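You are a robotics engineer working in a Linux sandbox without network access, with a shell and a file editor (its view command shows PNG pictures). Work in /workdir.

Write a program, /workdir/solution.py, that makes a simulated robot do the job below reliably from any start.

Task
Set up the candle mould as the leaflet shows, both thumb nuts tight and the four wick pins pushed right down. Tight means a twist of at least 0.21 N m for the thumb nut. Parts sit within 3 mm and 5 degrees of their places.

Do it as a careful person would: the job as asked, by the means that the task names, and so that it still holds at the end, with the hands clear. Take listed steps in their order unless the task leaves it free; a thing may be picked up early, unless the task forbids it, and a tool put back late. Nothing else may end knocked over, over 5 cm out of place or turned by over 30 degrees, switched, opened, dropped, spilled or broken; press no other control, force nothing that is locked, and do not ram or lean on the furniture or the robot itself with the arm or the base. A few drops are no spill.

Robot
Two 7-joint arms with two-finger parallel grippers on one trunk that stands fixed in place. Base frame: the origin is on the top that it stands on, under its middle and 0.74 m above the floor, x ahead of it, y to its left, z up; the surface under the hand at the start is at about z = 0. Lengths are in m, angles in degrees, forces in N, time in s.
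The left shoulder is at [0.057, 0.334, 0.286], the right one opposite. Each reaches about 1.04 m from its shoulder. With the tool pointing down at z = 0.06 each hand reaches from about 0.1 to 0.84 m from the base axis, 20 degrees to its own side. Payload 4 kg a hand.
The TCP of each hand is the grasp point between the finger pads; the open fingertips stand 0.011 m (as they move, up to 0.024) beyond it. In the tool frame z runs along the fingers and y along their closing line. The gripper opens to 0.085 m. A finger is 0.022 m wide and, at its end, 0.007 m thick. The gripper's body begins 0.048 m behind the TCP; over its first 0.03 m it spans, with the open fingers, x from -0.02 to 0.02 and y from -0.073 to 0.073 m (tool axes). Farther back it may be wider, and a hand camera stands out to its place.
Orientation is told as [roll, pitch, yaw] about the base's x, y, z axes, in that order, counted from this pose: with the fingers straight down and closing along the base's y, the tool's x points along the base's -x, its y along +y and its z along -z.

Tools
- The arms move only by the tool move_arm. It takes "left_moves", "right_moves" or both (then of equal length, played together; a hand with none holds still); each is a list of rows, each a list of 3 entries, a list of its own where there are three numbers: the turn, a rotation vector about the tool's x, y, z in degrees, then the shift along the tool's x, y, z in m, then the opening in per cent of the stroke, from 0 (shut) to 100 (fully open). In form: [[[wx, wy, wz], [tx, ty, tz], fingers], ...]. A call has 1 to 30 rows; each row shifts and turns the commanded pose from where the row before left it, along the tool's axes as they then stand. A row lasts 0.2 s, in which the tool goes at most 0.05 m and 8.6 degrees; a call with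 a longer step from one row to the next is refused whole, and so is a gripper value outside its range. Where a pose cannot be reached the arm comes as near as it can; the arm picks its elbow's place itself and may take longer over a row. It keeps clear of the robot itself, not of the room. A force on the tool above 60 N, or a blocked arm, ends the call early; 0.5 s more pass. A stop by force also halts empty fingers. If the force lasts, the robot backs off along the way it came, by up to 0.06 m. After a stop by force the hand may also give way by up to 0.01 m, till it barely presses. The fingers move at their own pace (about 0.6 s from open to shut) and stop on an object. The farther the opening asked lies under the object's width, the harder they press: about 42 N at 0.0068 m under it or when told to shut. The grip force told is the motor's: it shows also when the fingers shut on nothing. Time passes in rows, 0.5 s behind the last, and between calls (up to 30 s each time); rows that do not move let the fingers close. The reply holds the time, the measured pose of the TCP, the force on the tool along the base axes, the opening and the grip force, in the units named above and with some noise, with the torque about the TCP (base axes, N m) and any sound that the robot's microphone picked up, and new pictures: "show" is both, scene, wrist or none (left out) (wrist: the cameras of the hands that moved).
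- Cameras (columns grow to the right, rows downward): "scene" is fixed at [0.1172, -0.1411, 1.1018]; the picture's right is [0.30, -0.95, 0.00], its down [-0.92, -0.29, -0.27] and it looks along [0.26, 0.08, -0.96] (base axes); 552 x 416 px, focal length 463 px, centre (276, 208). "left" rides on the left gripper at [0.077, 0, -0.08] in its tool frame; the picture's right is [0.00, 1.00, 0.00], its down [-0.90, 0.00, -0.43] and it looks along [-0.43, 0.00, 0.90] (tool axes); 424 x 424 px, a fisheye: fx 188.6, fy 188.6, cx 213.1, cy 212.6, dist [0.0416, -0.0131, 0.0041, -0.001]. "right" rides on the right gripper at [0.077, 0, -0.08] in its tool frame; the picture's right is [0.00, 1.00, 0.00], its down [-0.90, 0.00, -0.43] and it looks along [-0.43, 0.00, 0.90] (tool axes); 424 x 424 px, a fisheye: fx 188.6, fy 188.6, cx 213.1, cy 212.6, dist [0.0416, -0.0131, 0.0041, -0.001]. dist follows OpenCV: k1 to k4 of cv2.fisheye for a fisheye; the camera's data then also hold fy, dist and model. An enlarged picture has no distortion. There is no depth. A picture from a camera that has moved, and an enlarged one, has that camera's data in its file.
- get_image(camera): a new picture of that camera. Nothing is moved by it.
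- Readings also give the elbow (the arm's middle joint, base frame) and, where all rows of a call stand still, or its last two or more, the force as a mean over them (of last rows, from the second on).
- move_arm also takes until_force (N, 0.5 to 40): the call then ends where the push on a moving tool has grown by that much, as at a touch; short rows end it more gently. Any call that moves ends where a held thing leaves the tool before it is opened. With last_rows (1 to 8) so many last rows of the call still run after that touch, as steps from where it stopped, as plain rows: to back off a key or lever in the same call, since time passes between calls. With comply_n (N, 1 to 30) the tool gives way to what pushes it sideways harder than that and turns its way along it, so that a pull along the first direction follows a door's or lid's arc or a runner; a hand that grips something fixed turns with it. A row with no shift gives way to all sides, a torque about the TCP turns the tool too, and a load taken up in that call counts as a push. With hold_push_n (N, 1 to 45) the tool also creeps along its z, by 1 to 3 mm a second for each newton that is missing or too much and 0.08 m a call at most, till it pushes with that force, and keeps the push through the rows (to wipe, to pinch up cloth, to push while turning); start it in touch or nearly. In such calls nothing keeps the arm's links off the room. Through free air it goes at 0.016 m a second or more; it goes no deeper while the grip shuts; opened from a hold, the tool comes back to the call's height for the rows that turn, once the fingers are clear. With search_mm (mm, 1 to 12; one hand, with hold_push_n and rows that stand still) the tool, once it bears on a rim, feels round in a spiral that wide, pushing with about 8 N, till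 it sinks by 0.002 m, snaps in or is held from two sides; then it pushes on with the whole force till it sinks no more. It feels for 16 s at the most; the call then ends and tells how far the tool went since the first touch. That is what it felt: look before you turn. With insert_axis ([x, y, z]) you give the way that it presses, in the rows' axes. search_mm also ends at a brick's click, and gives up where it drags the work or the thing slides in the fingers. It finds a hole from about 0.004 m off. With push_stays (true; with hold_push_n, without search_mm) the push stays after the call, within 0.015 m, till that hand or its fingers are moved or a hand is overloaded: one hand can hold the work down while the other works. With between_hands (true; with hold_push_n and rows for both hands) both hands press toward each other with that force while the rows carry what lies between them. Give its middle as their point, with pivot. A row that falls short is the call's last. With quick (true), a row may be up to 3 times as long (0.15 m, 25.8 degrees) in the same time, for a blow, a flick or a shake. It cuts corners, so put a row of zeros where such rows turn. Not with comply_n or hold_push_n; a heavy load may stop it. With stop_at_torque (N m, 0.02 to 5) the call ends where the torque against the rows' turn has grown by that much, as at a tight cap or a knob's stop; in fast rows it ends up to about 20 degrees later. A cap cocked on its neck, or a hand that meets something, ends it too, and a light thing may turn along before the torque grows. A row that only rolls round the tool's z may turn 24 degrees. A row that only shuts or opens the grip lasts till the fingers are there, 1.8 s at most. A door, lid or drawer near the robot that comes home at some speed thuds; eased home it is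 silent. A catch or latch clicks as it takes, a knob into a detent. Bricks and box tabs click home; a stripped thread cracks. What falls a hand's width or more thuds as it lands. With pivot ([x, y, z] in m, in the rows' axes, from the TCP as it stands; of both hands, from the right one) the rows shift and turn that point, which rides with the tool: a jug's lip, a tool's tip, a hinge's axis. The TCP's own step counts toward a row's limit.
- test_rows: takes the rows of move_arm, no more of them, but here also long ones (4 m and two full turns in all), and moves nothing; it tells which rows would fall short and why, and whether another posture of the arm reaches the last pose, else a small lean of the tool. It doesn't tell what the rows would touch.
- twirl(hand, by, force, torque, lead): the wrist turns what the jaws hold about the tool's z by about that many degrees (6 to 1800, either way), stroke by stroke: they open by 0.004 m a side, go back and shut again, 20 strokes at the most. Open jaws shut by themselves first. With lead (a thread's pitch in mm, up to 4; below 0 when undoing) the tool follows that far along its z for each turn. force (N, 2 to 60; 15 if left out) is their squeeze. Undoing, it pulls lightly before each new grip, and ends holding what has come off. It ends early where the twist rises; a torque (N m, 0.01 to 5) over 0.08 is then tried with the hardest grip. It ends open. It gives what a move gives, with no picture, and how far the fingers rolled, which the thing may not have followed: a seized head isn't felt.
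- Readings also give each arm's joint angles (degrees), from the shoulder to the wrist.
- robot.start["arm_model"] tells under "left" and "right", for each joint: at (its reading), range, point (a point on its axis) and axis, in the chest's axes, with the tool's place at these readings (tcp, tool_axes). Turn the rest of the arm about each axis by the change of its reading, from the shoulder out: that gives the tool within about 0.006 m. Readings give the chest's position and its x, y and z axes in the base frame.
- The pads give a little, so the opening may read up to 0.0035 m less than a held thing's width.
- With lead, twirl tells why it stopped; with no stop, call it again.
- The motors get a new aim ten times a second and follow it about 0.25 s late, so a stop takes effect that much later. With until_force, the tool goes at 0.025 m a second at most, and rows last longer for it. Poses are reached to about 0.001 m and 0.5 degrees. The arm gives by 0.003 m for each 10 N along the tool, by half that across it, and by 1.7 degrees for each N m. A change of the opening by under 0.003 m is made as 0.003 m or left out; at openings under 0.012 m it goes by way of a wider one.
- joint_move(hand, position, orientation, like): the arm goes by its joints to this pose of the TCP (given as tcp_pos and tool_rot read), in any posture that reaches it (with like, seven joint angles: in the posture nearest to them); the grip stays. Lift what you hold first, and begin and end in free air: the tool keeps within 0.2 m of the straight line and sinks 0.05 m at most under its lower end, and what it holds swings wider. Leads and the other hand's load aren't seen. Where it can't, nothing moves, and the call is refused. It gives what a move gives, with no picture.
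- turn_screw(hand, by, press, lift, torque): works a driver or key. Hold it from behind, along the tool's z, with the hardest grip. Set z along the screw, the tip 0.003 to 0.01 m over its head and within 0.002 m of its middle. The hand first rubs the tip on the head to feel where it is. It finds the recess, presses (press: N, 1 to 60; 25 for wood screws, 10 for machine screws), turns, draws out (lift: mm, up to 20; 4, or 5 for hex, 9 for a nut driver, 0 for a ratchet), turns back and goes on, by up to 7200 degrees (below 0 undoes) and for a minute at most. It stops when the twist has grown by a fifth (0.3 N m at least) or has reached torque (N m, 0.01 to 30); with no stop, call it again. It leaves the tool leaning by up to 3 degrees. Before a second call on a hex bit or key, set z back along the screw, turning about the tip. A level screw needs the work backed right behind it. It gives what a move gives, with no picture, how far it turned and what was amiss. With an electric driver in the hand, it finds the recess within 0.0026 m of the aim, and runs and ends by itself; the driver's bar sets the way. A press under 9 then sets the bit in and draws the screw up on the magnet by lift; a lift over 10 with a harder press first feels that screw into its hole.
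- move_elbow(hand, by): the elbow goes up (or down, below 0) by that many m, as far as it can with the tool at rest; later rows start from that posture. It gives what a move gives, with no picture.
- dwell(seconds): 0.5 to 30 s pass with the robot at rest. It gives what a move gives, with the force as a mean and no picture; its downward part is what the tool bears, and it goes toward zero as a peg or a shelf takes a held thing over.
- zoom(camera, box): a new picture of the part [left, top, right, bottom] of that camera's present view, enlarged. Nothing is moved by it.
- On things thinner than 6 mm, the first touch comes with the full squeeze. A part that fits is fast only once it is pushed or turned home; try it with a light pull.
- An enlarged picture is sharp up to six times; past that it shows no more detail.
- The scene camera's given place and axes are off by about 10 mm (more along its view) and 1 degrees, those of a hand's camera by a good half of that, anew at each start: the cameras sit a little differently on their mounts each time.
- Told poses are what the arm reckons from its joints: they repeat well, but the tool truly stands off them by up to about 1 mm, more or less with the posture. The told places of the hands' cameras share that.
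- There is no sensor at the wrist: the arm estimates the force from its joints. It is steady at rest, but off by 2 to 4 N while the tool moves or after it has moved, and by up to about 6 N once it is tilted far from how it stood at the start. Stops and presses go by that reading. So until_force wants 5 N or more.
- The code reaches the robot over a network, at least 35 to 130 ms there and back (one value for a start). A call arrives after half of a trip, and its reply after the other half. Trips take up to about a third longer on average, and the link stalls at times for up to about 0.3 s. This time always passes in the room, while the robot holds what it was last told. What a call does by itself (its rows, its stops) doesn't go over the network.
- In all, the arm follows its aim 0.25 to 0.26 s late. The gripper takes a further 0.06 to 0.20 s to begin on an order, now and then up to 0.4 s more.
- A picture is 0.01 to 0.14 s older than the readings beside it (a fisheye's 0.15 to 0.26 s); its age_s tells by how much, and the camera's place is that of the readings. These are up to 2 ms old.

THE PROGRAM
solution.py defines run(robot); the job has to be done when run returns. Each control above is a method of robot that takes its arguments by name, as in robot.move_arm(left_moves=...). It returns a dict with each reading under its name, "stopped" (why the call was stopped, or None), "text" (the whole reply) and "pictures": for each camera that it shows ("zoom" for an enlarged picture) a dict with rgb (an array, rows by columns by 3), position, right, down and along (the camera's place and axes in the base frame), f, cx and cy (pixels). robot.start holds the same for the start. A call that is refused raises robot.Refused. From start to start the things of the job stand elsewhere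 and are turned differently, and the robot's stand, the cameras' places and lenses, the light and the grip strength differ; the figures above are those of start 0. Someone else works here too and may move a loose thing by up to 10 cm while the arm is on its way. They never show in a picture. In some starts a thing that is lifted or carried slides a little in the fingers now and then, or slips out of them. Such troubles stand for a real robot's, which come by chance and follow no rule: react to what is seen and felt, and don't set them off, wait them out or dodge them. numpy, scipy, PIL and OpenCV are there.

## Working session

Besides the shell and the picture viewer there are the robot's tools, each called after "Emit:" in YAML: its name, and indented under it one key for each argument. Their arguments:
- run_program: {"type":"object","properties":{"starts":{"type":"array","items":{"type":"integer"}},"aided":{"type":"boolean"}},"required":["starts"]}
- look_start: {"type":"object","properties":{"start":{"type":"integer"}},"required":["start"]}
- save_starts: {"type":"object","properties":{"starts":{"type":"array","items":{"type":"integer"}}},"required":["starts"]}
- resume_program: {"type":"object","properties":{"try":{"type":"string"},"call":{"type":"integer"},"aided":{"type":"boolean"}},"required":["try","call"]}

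Start 0 reads:
time_s: 0.0
left_tcp_pos: [0.4087, 0.2106, 0.3393]
left_tool_rot: [0.0, 0.0, 0.1]
left_force: [0.0, 0.0, 0.0]
left_wrist_torque: [0.0, 0.0, 0.0]
left_width: 0.0852
left_gripper_force: 0.0
left_joint angles: [-36.1, 27.5, -84.1, 90.2, 27.4, 87.1, 131.3]
left_elbow: [0.206, 0.4498, 0.662]
right_tcp_pos: [0.4761, -0.2616, 0.3372]
right_tool_rot: [0.1, 0.0, 0.0]
right_force: [0.0, 0.0, 0.0]
right_wrist_torque: [0.0, 0.0, 0.0]
right_width: 0.0852
right_gripper_force: 0.1
right_joint angles: [-35.4, 34.6, -79.8, 81.5, 33.9, 91.3, 138.6]
right_elbow: [0.2442, -0.474, 0.6359]
chest position: [-0.0, -0.0002, 0.2858]
chest axes: [[1.0, 0.0004, 0.0], [-0.0004, 1.0, 0.0], [0.0, 0.0, 1.0]]
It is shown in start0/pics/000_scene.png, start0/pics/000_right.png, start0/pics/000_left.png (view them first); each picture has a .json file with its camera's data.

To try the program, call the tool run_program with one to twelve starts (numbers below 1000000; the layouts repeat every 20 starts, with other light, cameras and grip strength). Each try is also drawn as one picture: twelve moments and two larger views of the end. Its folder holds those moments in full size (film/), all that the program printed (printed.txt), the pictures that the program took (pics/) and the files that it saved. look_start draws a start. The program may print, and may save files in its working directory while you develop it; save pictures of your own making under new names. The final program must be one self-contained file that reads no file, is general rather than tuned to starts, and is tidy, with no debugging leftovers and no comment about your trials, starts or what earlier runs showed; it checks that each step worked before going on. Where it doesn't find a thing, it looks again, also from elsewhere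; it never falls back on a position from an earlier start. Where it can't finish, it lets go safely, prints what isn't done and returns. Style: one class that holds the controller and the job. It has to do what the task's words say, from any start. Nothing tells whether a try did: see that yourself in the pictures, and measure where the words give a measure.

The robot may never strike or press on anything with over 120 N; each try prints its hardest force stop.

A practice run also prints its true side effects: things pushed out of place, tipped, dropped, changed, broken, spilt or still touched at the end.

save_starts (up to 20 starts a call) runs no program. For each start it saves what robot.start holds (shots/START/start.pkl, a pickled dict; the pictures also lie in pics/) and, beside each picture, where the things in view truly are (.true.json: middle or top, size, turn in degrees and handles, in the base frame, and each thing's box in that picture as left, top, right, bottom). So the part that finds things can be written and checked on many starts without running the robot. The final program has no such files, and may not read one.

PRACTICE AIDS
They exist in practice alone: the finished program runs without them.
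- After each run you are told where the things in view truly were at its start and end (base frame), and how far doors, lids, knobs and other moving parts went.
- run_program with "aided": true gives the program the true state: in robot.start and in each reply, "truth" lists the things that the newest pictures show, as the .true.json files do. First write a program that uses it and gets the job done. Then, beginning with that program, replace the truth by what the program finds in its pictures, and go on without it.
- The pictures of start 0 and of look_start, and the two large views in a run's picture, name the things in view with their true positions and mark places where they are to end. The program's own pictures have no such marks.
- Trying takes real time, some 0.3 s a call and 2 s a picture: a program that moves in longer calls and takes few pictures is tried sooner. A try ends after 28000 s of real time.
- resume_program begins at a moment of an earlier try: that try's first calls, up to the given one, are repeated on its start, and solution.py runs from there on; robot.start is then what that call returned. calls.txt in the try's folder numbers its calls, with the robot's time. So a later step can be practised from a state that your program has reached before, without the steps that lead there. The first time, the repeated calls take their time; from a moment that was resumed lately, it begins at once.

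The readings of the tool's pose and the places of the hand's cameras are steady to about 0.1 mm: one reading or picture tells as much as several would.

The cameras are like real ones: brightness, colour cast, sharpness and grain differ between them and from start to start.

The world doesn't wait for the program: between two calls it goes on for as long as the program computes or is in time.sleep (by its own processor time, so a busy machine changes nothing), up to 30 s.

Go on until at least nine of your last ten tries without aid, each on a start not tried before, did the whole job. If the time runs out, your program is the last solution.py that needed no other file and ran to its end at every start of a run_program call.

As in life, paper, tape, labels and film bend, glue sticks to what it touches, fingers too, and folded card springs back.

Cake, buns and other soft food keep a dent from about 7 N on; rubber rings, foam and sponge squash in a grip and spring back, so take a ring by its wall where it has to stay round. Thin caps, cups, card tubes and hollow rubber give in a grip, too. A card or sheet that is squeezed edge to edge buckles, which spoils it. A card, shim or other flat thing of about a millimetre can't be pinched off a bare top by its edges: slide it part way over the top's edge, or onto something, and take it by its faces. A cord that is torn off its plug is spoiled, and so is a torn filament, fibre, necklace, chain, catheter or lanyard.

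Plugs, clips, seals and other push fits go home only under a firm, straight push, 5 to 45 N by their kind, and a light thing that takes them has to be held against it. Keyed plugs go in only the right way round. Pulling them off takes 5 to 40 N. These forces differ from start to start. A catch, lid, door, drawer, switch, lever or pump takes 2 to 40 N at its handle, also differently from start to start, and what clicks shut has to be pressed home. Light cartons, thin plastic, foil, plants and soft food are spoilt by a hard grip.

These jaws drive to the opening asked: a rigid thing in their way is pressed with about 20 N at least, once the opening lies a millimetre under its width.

```bash
cd /workdir; ls -laR . | head -50; cat start0/pics/*.json; nproc; python3 -V; pip list 2>/dev/null | head -50
```

```text
.:
total 16
drwxr-xr-x  4 agent agent 4096 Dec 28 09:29 .
drwxr-xr-x 22 root  root  4096 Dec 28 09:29 ..
drwxr-xr-x  2 agent agent 4096 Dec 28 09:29 pics
drwxr-xr-x  3 agent agent 4096 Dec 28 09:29 start0

./pics:
total 8
drwxr-xr-x 2 agent agent 4096 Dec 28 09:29 .
drwxr-xr-x 4 agent agent 4096 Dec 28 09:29 ..

./start0:
total 12
drwxr-xr-x 3 agent agent 4096 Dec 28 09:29 .
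drwxr-xr-x 4 agent agent 4096 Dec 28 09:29 ..
drwxr-xr-x 2 agent agent 4096 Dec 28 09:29 pics

./start0/pics:
total 896
drwxr-xr-x 2 agent agent   4096 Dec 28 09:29 .
drwxr-xr-x 3 agent agent   4096 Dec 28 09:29 ..
-rw-r--r-- 1 agent agent    273 Jan  1  1970 000_left.json
-rw-r--r-- 1 agent agent 280361 Jan  1  1970 000_left.png
-rw-r--r-- 1 agent agent    272 Jan  1  1970 000_right.json
-rw-r--r-- 1 agent agent 281130 Jan  1  1970 000_right.png
-rw-r--r-- 1 agent agent    199 Jan  1  1970 000_scene.json
-rw-r--r-- 1 agent agent 331205 Jan  1  1970 000_scene.png
{"position": [0.3321, 0.2104, 0.4199], "right": [-0.0012, 1.0, -0.0007], "down": [0.9022, 0.0013, 0.4313], "along": [0.4313, -0.0001, -0.9022], "f": 188.6, "cx": 213.1, "cy": 212.6, "fy": 188.6, "dist": [0.0416, -0.0131, 0.0041, -0.001], "model": "fisheye", "age_s": 0.228}{"position": [0.4001, -0.2605, 0.4169], "right": [-0.0002, 1.0, 0.0003], "down": [0.9021, 0.0001, 0.4315], "along": [0.4315, 0.0004, -0.9021], "f": 188.6, "cx": 213.1, "cy": 212.6, "fy": 188.6, "dist": [0.0416, -0.0131, 0.0041, -0.001], "model": "fisheye", "age_s": 0.171}{"position": [0.1172, -0.1411, 1.1018], "right": [0.2974, -0.9548, 0.0], "down": [-0.9187, -0.2861, -0.2721], "along": [0.2598, 0.0809, -0.9623], "f": 463.1, "cx": 276.0, "cy": 208.0, "age_s": 0.032}2
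Python 3.13.15
```

View /workdir/start0/pics/000_scene.png

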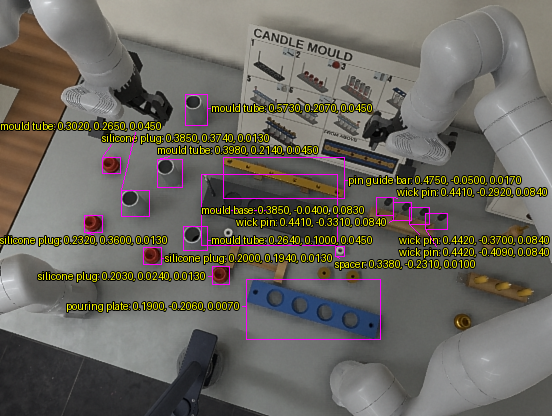

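View /workdir/start0/pics/000_right.png

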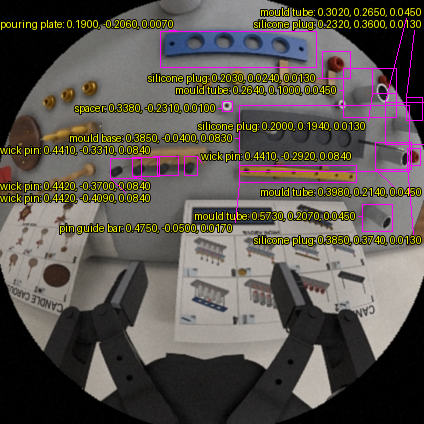

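View /workdir/start0/pics/000_left.png

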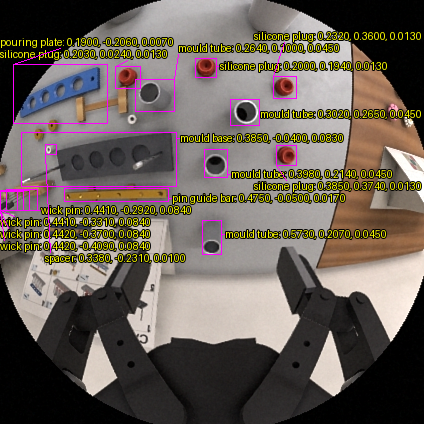

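Emit:
save_starts:
  starts: [0,1,2,3,4,5,6,7,8,9,10,11,12,13,14,15,16,17,18,19]

```text
shots/0: start.pkl, pics/000_scene.true.json, pics/000_right.true.json, pics/000_left.true.json
shots/1: start.pkl, pics/000_scene.true.json, pics/000_right.true.json, pics/000_left.true.json
shots/2: start.pkl, pics/000_scene.true.json, pics/000_right.true.json, pics/000_left.true.json
shots/3: start.pkl, pics/000_scene.true.json, pics/000_right.true.json, pics/000_left.true.json
shots/4: start.pkl, pics/000_scene.true.json, pics/000_right.true.json, pics/000_left.true.json
shots/5: start.pkl, pics/000_scene.true.json, pics/000_right.true.json, pics/000_left.true.json
shots/6: start.pkl, pics/000_scene.true.json, pics/000_right.true.json, pics/000_left.true.json
shots/7: start.pkl, pics/000_scene.true.json, pics/000_right.true.json, pics/000_left.true.json
shots/8: start.pkl, pics/000_scene.true.json, pics/000_right.true.json, pics/000_left.true.json
shots/9: start.pkl, pics/000_scene.true.json, pics/000_right.true.json, pics/000_left.true.json
shots/10: start.pkl, pics/000_scene.true.json, pics/000_right.true.json, pics/000_left.true.json
shots/11: start.pkl, pics/000_scene.true.json, pics/000_right.true.json, pics/000_left.true.json
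shots/12: start.pkl, pics/000_scene.true.json, pics/000_right.true.json, pics/000_left.true.json
shots/13: start.pkl, pics/000_scene.true.json, pics/000_right.true.json, pics/000_left.true.json
shots/14: start.pkl, pics/000_scene.true.json, pics/000_right.true.json, pics/000_left.true.json
shots/15: start.pkl, pics/000_scene.true.json, pics/000_right.true.json, pics/000_left.true.json
shots/16: start.pkl, pics/000_scene.true.json, pics/000_right.true.json, pics/000_left.true.json
shots/17: start.pkl, pics/000_scene.true.json, pics/000_right.true.json, pics/000_left.true.json
shots/18: start.pkl, pics/000_scene.true.json, pics/000_right.true.json, pics/000_left.true.json
shots/19: start.pkl, pics/000_scene.true.json, pics/000_right.true.json, pics/000_left.true.json
```

```bash
cd /workdir; ls -R shots/0; cat shots/0/pics/000_scene.true.json; echo; python3 -c "
import pickle
d=pickle.load(open('shots/0/start.pkl','rb'))
for k,v in d.items():
    if k!='pictures': print(k, repr(v)[:3000])
print({k:list(v.keys()) for k,v in d['pictures'].items()})
"
```

```text
shots/0:
pics
start.pkl

shots/0/pics:
000_left.json
000_left.png
000_left.true.json
000_right.json
000_right.png
000_right.true.json
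000_scene.json
000_scene.png
000_scene.true.json
{"time_s": 0.0, "things": [{"name": "mould base", "centre": [0.385, -0.04, 0.083], "size": [0.32, 0.085, 0.166], "yaw": -89.0, "tilt": 0, "foot_top_z": [0.0, 0.167], "box": [201, 174, 337, 245]}, {"name": "silicone plug", "centre": [0.203, 0.024, 0.013], "size": [0.04, 0.04, 0.026], "yaw": 124.0, "tilt": 0, "foot_top_z": [0.0, 0.026], "box": [212, 266, 229, 284]}, {"name": "mould tube", "centre": [0.264, 0.1, 0.045], "size": [0.04, 0.04, 0.09], "yaw": 3.0, "tilt": 0, "foot_top_z": [0.0, 0.09], "box": [183, 226, 207, 250]}, {"name": "wick pin", "centre": [0.441, -0.292, 0.084], "size": [0.014, 0.014, 0.155], "yaw": -90.0, "tilt": 1, "foot_top_z": [0.006, 0.161], "box": [376, 197, 393, 215]}, {"name": "silicone plug", "centre": [0.2, 0.194, 0.013], "size": [0.04, 0.04, 0.026], "yaw": 34.0, "tilt": 0, "foot_top_z": [0.0, 0.026], "box": [143, 247, 161, 264]}, {"name": "mould tube", "centre": [0.398, 0.214, 0.045], "size": [0.04, 0.04, 0.09], "yaw": 1.0, "tilt": 0, "foot_top_z": [0.0, 0.09], "box": [157, 159, 182, 187]}, {"name": "wick pin", "centre": [0.441, -0.331, 0.084], "size": [0.014, 0.014, 0.155], "yaw": -90.0, "tilt": 1, "foot_top_z": [0.006, 0.161], "box": [393, 202, 411, 220]}, {"name": "silicone plug", "centre": [0.232, 0.36, 0.013], "size": [0.04, 0.04, 0.026], "yaw": 62.0, "tilt": 0, "foot_top_z": [0.0, 0.026], "box": [84, 215, 102, 232]}, {"name": "mould tube", "centre": [0.573, 0.207, 0.045], "size": [0.04, 0.04, 0.09], "yaw": 45.0, "tilt": 0, "foot_top_z": [0.0, 0.09], "box": [185, 94, 207, 125]}, {"name": "wick pin", "centre": [0.442, -0.37, 0.084], "size": [0.014, 0.014, 0.155], "yaw": -90.0, "tilt": 1, "foot_top_z": [0.006, 0.161], "box": [409, 207, 429, 224]}, {"name": "silicone plug", "centre": [0.385, 0.374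, 0.013], "size": [0.04, 0.04, 0.026], "yaw": -57.0, "tilt": 0, "foot_top_z": [0.0, 0.026], "box": [102, 157, 120, 173]}, {"name": "mould tube", "centre": [0.302, 0.265, 0.045], "size": [0.04, 0.04, 0.09], "yaw": -175.0, "tilt": 0, "foot_top_z": [0.0, 0.09], "box": [121, 190, 149, 216]}, {"name": "wick pin", "centre": [0.442, -0.409, 0.084], "size": [0.014, 0.014, 0.155], "yaw": -90.0, "tilt": 1, "foot_top_z": [0.006, 0.161], "box": [425, 213, 447, 229]}, {"name": "pouring plate", "centre": [0.19, -0.206, 0.007], "size": [0.305, 0.054, 0.013], "yaw": -89.0, "tilt": 0, "foot_top_z": [0.0, 0.013], "box": [246, 279, 380, 339]}, {"name": "pin guide bar", "centre": [0.475, -0.05, 0.017], "size": [0.305, 0.02, 0.01], "yaw": -90.0, "tilt": 0, "foot_top_z": [0.012, 0.022], "box": [223, 157, 344, 198]}, {"name": "spacer", "centre": [0.338, -0.231, 0.01], "size": [0.02, 0.02, 0.02], "yaw": 49.0, "tilt": 0, "foot_top_z": [0.0, 0.02], "box": [335, 246, 344, 256]}]}
stopped None
text 'time_s: 0.0\nleft_tcp_pos: [0.4087, 0.2106, 0.3393]\nleft_tool_rot: [0.0, 0.0, 0.1]\nleft_force: [0.0, 0.0, 0.0]\nleft_wrist_torque: [0.0, 0.0, 0.0]\nleft_width: 0.0852\nleft_gripper_force: 0.0\nleft_joint angles: [-36.1, 27.5, -84.1, 90.2, 27.4, 87.1, 131.3]\nleft_elbow: [0.206, 0.4498, 0.662]\nright_tcp_pos: [0.4761, -0.2616, 0.3372]\nright_tool_rot: [0.1, 0.0, 0.0]\nright_force: [0.0, 0.0, 0.0]\nright_wrist_torque: [0.0, 0.0, 0.0]\nright_width: 0.0852\nright_gripper_force: 0.1\nright_joint angles: [-35.4, 34.6, -79.8, 81.5, 33.9, 91.3, 138.6]\nright_elbow: [0.2442, -0.474, 0.6359]\nchest position: [-0.0, -0.0002, 0.2858]\nchest axes: [[1.0, 0.0004, 0.0], [-0.0004, 1.0, 0.0], [0.0, 0.0, 1.0]]'
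time_s 0.0
left_tcp_pos [0.4087, 0.2106, 0.3393]
left_tool_rot [0.0, 0.0, 0.1]
left_force [0.0, 0.0, 0.0]
left_wrist_torque [0.0, 0.0, 0.0]
left_width 0.0852
left_gripper_force 0.0
left_joint angles [-36.1, 27.5, -84.1, 90.2, 27.4, 87.1, 131.3]
left_elbow [0.206, 0.4498, 0.662]
right_tcp_pos [0.4761, -0.2616, 0.3372]
right_tool_rot [0.1, 0.0, 0.0]
right_force [0.0, 0.0, 0.0]
right_wrist_torque [0.0, 0.0, 0.0]
right_width 0.0852
right_gripper_force 0.1
right_joint angles [-35.4, 34.6, -79.8, 81.5, 33.9, 91.3, 138.6]
right_elbow [0.2442, -0.474, 0.6359]
chest position [-0.0, -0.0002, 0.2858]
chest axes [[1.0, 0.0004, 0.0], [-0.0004, 1.0, 0.0], [0.0, 0.0, 1.0]]
arm_model {'left': {'at': [-36.15, 27.54, -84.05, 90.2, 27.39, 87.08, 131.27], 'range': [[-175.0, 175.0], [-126.0, 126.0], [-175.0, 175.0], [2.0, 145.0], [-175.0, 175.0], [-117.0, 117.0], [-175.0, 175.0]], 'point': [[0.06, 0.33, -0.1283], [0.0568, 0.3343, 0.0], [0.1316, 0.3969, 0.1866], [0.206, 0.4504, 0.376], [0.3393, 0.2902, 0.3684], [0.4091, 0.2107, 0.363], [0.4089, 0.2105, 0.1955]], 'axis': [[0.0, 0.0, -1.0], [-0.5898, 0.8075, 0.0], [0.3734, 0.2727, 0.8867], [0.651, 0.6039, -0.4599], [0.6596, -0.7499, -0.051], [0.7509, 0.6605, -0.0005], [-0.0004, -0.0003, -1.0]], 'slides': [False, False, False, False, False, False, False], 'tcp': [0.4088, 0.2105, 0.0535], 'tool_axes': [[-1.0, -0.0012, 0.0004], [-0.0012, 1.0, -0.0003], [-0.0004, -0.0003, -1.0]]}, 'right': {'at': [-35.39, 34.56, -79.82, 81.45, 33.9, 91.3, 138.6], 'range': [[-175.0, 175.0], [-126.0, 126.0], [-175.0, 175.0], [2.0, 145.0], [-175.0, 175.0], [-117.0, 117.0], [-175.0, 175.0]], 'point': [[0.06, -0.33, -0.1283], [0.0569, -0.3344, 0.0], [0.1505, -0.4087, 0.1733], [0.2442, -0.4739, 0.3501], [0.397, -0.3322, 0.3585], [0.4763, -0.262, 0.3609], [0.4761, -0.2617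, 0.1935]], 'axis': [[0.0, 0.0, 1.0], [0.5791, 0.8153, 0.0], [-0.4625, 0.3285, -0.8235], [-0.5584, 0.6135, 0.5584], [-0.7498, -0.6613, -0.0232], [-0.6615, 0.7499, 0.001], [0.0003, -0.0011, 1.0]], 'slides': [False, False, False, False, False, False, False], 'tcp': [0.476, -0.2615, 0.0514], 'tool_axes': [[-1.0, -0.0002, 0.0003], [-0.0002, 1.0, 0.0011], [-0.0003, 0.0011, -1.0]]}}
{'scene': ['position', 'right', 'down', 'along', 'f', 'cx', 'cy', 'age_s', 'rgb'], 'right': ['position', 'right', 'down', 'along', 'f', 'cx', 'cy', 'fy', 'dist', 'model', 'age_s', 'rgb'], 'left': ['position', 'right', 'down', 'along', 'f', 'cx', 'cy', 'fy', 'dist', 'model', 'age_s', 'rgb']}
```

```bash
cd /workdir; mkdir -p v; python3 -c "
import pickle, cv2
d=pickle.load(open('shots/0/start.pkl','rb'))
im=d['pictures']['scene']['rgb'][:,:,::-1]
cv2.imwrite('v/a.png',cv2.resize(im,None,fx=3,fy=3,interpolation=cv2.INTER_CUBIC))
"
```

```text
(no output)
```

View /workdir/v/a.png

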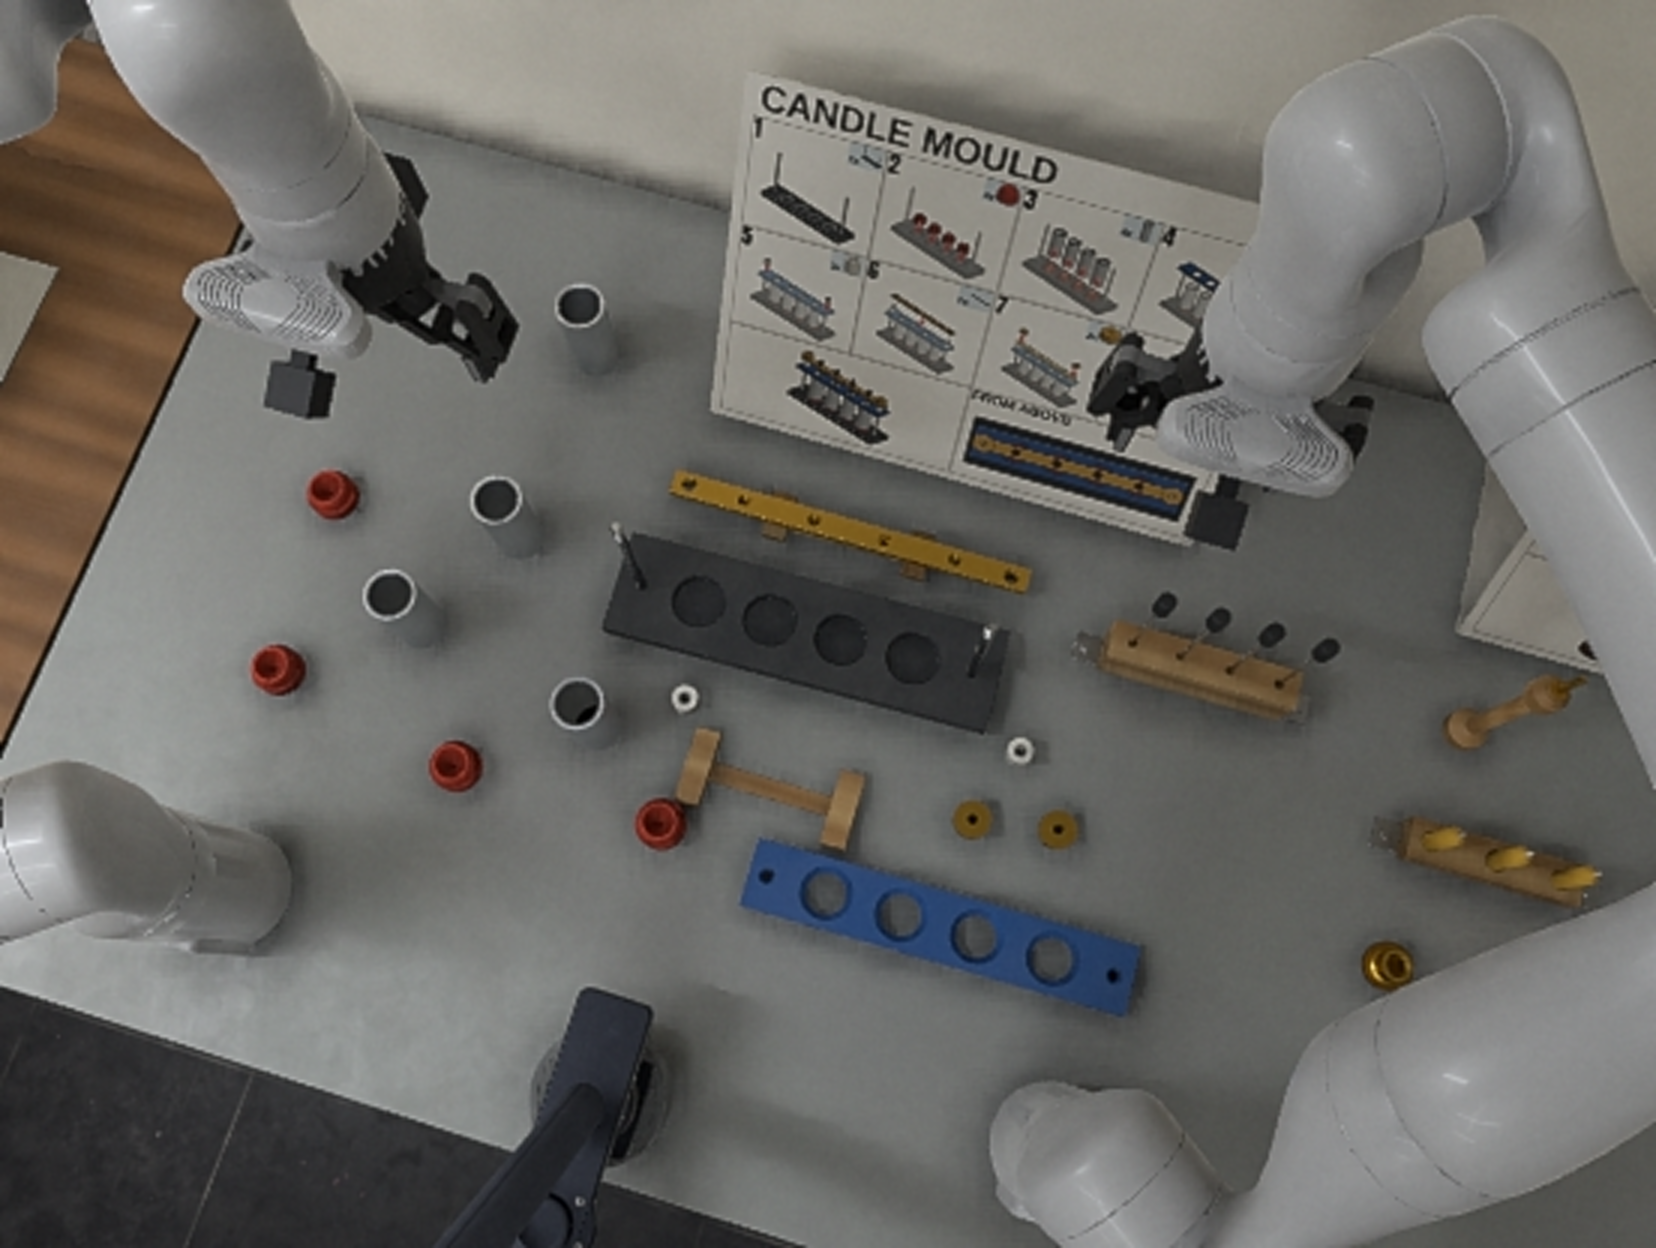

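```bash
cd /workdir; python3 -c "
import pickle, cv2, numpy as np
for b in range(5):
    ims=[]
    for s in range(b*4,b*4+4):
        d=pickle.load(open(f'shots/{s}/start.pkl','rb'))
        im=d['pictures']['scene']['rgb'][:,:,::-1].copy()
        im=cv2.resize(im,(900,678),interpolation=cv2.INTER_CUBIC)
        cv2.putText(im,str(s),(10,30),0,1,(0,255,0),2)
        ims.append(im)
    cv2.imwrite(f'v/m{b}.png',np.vstack([np.hstack(ims[:2]),np.hstack(ims[2:])]))
for s in range(20):
    d=pickle.load(open(f'shots/{s}/start.pkl','rb'))
    p=d['pictures']['scene']
    print(s,p['rgb'].shape,p['position'],p['along'],p['f'],d['left_tcp_pos'],d['right_tcp_pos'],d['chest position'], d['pictures']['left']['rgb'].shape, d['pictures']['left']['f'],d['pictures']['right']['f'])
"
```

```text
0 (416, 552, 3) [ 0.1172 -0.1411  1.1018] [ 0.2598  0.0809 -0.9623] 463.1 [0.4087, 0.2106, 0.3393] [0.4761, -0.2616, 0.3372] [-0.0, -0.0002, 0.2858] (424, 424, 3) 188.6 188.6
1 (416, 552, 3) [0.0269 0.0592 1.0957] [ 0.2968 -0.143  -0.9442] 440.2 [0.3611, 0.1055, 0.395] [0.4738, -0.2659, 0.3291] [-0.0001, -0.0, 0.286] (424, 424, 3) 188.6 188.6
2 (416, 552, 3) [-0.0195  0.0375  1.0969] [ 0.2905  0.0272 -0.9565] 476.9 [0.3956, 0.2348, 0.3756] [0.4409, -0.1299, 0.3159] [0.0003, -0.0001, 0.2858] (424, 424, 3) 188.6 188.6
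3 (416, 552, 3) [-0.0437 -0.0841  1.1148] [ 0.2713  0.0383 -0.9617] 555.0 [0.3588, 0.1145, 0.3993] [0.4172, -0.1944, 0.3876] [0.0, -0.0, 0.2857] (424, 424, 3) 188.6 188.6
4 (416, 552, 3) [-0.0299 -0.0213  1.098 ] [ 0.2639  0.0306 -0.9641] 532.1 [0.4121, 0.2035, 0.3764] [0.3522, -0.1318, 0.3812] [0.0001, -0.0001, 0.2856] (424, 424, 3) 188.6 188.6
5 (416, 552, 3) [-0.0395 -0.0058  1.1011] [ 0.2849  0.0292 -0.9581] 499.9 [0.4248, 0.1751, 0.3208] [0.3493, -0.1404, 0.3966] [-0.0003, 0.0001, 0.2857] (424, 424, 3) 188.6 188.6
6 (416, 552, 3) [-0.0175  0.0041  1.064 ] [ 0.3516  0.0514 -0.9347] 553.0 [0.4819, 0.4011, 0.3461] [0.4566, -0.0535, 0.3804] [-0.0002, -0.0001, 0.2858] (424, 424, 3) 188.6 188.6
7 (416, 552, 3) [-0.053  -0.0508  1.4158] [ 0.2963  0.0222 -0.9548] 571.5 [0.3572, 0.1167, 0.3605] [0.4133, -0.2019, 0.333] [0.0001, 0.0002, 0.2856] (424, 424, 3) 188.6 188.6
8 (416, 552, 3) [-0.369   1.1079  1.3474] [ 0.4137 -0.5842 -0.6983] 571.5 [0.4972, 0.3103, 0.3215] [0.3577, -0.1166, 0.3862] [0.0001, -0.0001, 0.2859] (424, 424, 3) 188.6 188.6
9 (416, 552, 3) [-0.2521  1.2706  0.9109] [ 0.4466 -0.6588 -0.6054] 507.1 [0.4261, 0.5454, 0.3239] [0.3753, 0.0084, 0.2737] [-0.0001, -0.0001, 0.2857] (424, 424, 3) 188.6 188.6
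10 (416, 552, 3) [-0.0447  0.0121  1.086 ] [ 0.2999 -0.0312 -0.9535] 464.3 [0.3573, 0.1154, 0.3884] [0.4839, -0.2468, 0.3283] [0.0, -0.0001, 0.2858] (424, 424, 3) 188.6 188.6
11 (416, 552, 3) [ 0.06   -0.1729  1.0849] [ 0.2534  0.1313 -0.9584] 539.6 [0.3675, 0.0796, 0.375] [0.4028, -0.2216, 0.3781] [-0.0001, 0.0001, 0.2858] (424, 424, 3) 188.6 188.6
12 (416, 552, 3) [-0.1598 -0.9369  0.9531] [ 0.3744  0.6629 -0.6484] 571.5 [0.3646, 0.0921, 0.3468] [0.4676, -0.2767, 0.327] [0.0, 0.0001, 0.2857] (424, 424, 3) 188.6 188.6
13 (416, 552, 3) [-0.0123 -0.0276  1.077 ] [ 0.3246  0.1377 -0.9358] 485.0 [0.3633, 0.2822, 0.383] [0.4556, -0.0594, 0.365] [0.0002, 0.0, 0.2857] (424, 424, 3) 188.6 188.6
14 (416, 552, 3) [-0.0108 -0.0837  1.1576] [ 0.2199  0.0111 -0.9755] 542.7 [0.4449, 0.1164, 0.2971] [0.3471, -0.3017, 0.3601] [-0.0001, -0.0001, 0.2859] (424, 424, 3) 188.6 188.6
15 (416, 552, 3) [-0.0871  0.0822  1.0997] [ 0.2755  0.0543 -0.9598] 473.7 [0.4777, 0.4503, 0.3314] [0.3762, -0.0067, 0.3209] [0.0001, 0.0001, 0.2859] (424, 424, 3) 188.6 188.6
16 (416, 552, 3) [ 0.0772 -0.096   1.0883] [ 0.3135  0.1642 -0.9353] 445.9 [0.4071, 0.2134, 0.3671] [0.4192, -0.1912, 0.3559] [0.0, 0.0, 0.2858] (424, 424, 3) 188.6 188.6
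17 (416, 552, 3) [-0.3574  0.5357  1.1699] [ 0.4979 -0.3955 -0.7718] 571.5 [0.3623, 0.1003, 0.3926] [0.3424, -0.1557, 0.4029] [0.0, -0.0001, 0.2858] (424, 424, 3) 188.6 188.6
18 (416, 552, 3) [0.0221 0.8293 0.5371] [ 0.4098 -0.7738 -0.483 ] 456.5 [0.3236, 0.1905, 0.4032] [0.3652, -0.0885, 0.391] [-0.0001, 0.0, 0.2858] (424, 424, 3) 188.6 188.6
19 (416, 552, 3) [ 0.5062 -0.8108  0.7517] [-0.0842  0.683  -0.7255] 477.7 [0.4309, 0.1602, 0.3232] [0.4084, -0.2114, 0.386] [-0.0002, -0.0, 0.2857] (424, 424, 3) 188.6 188.6
```

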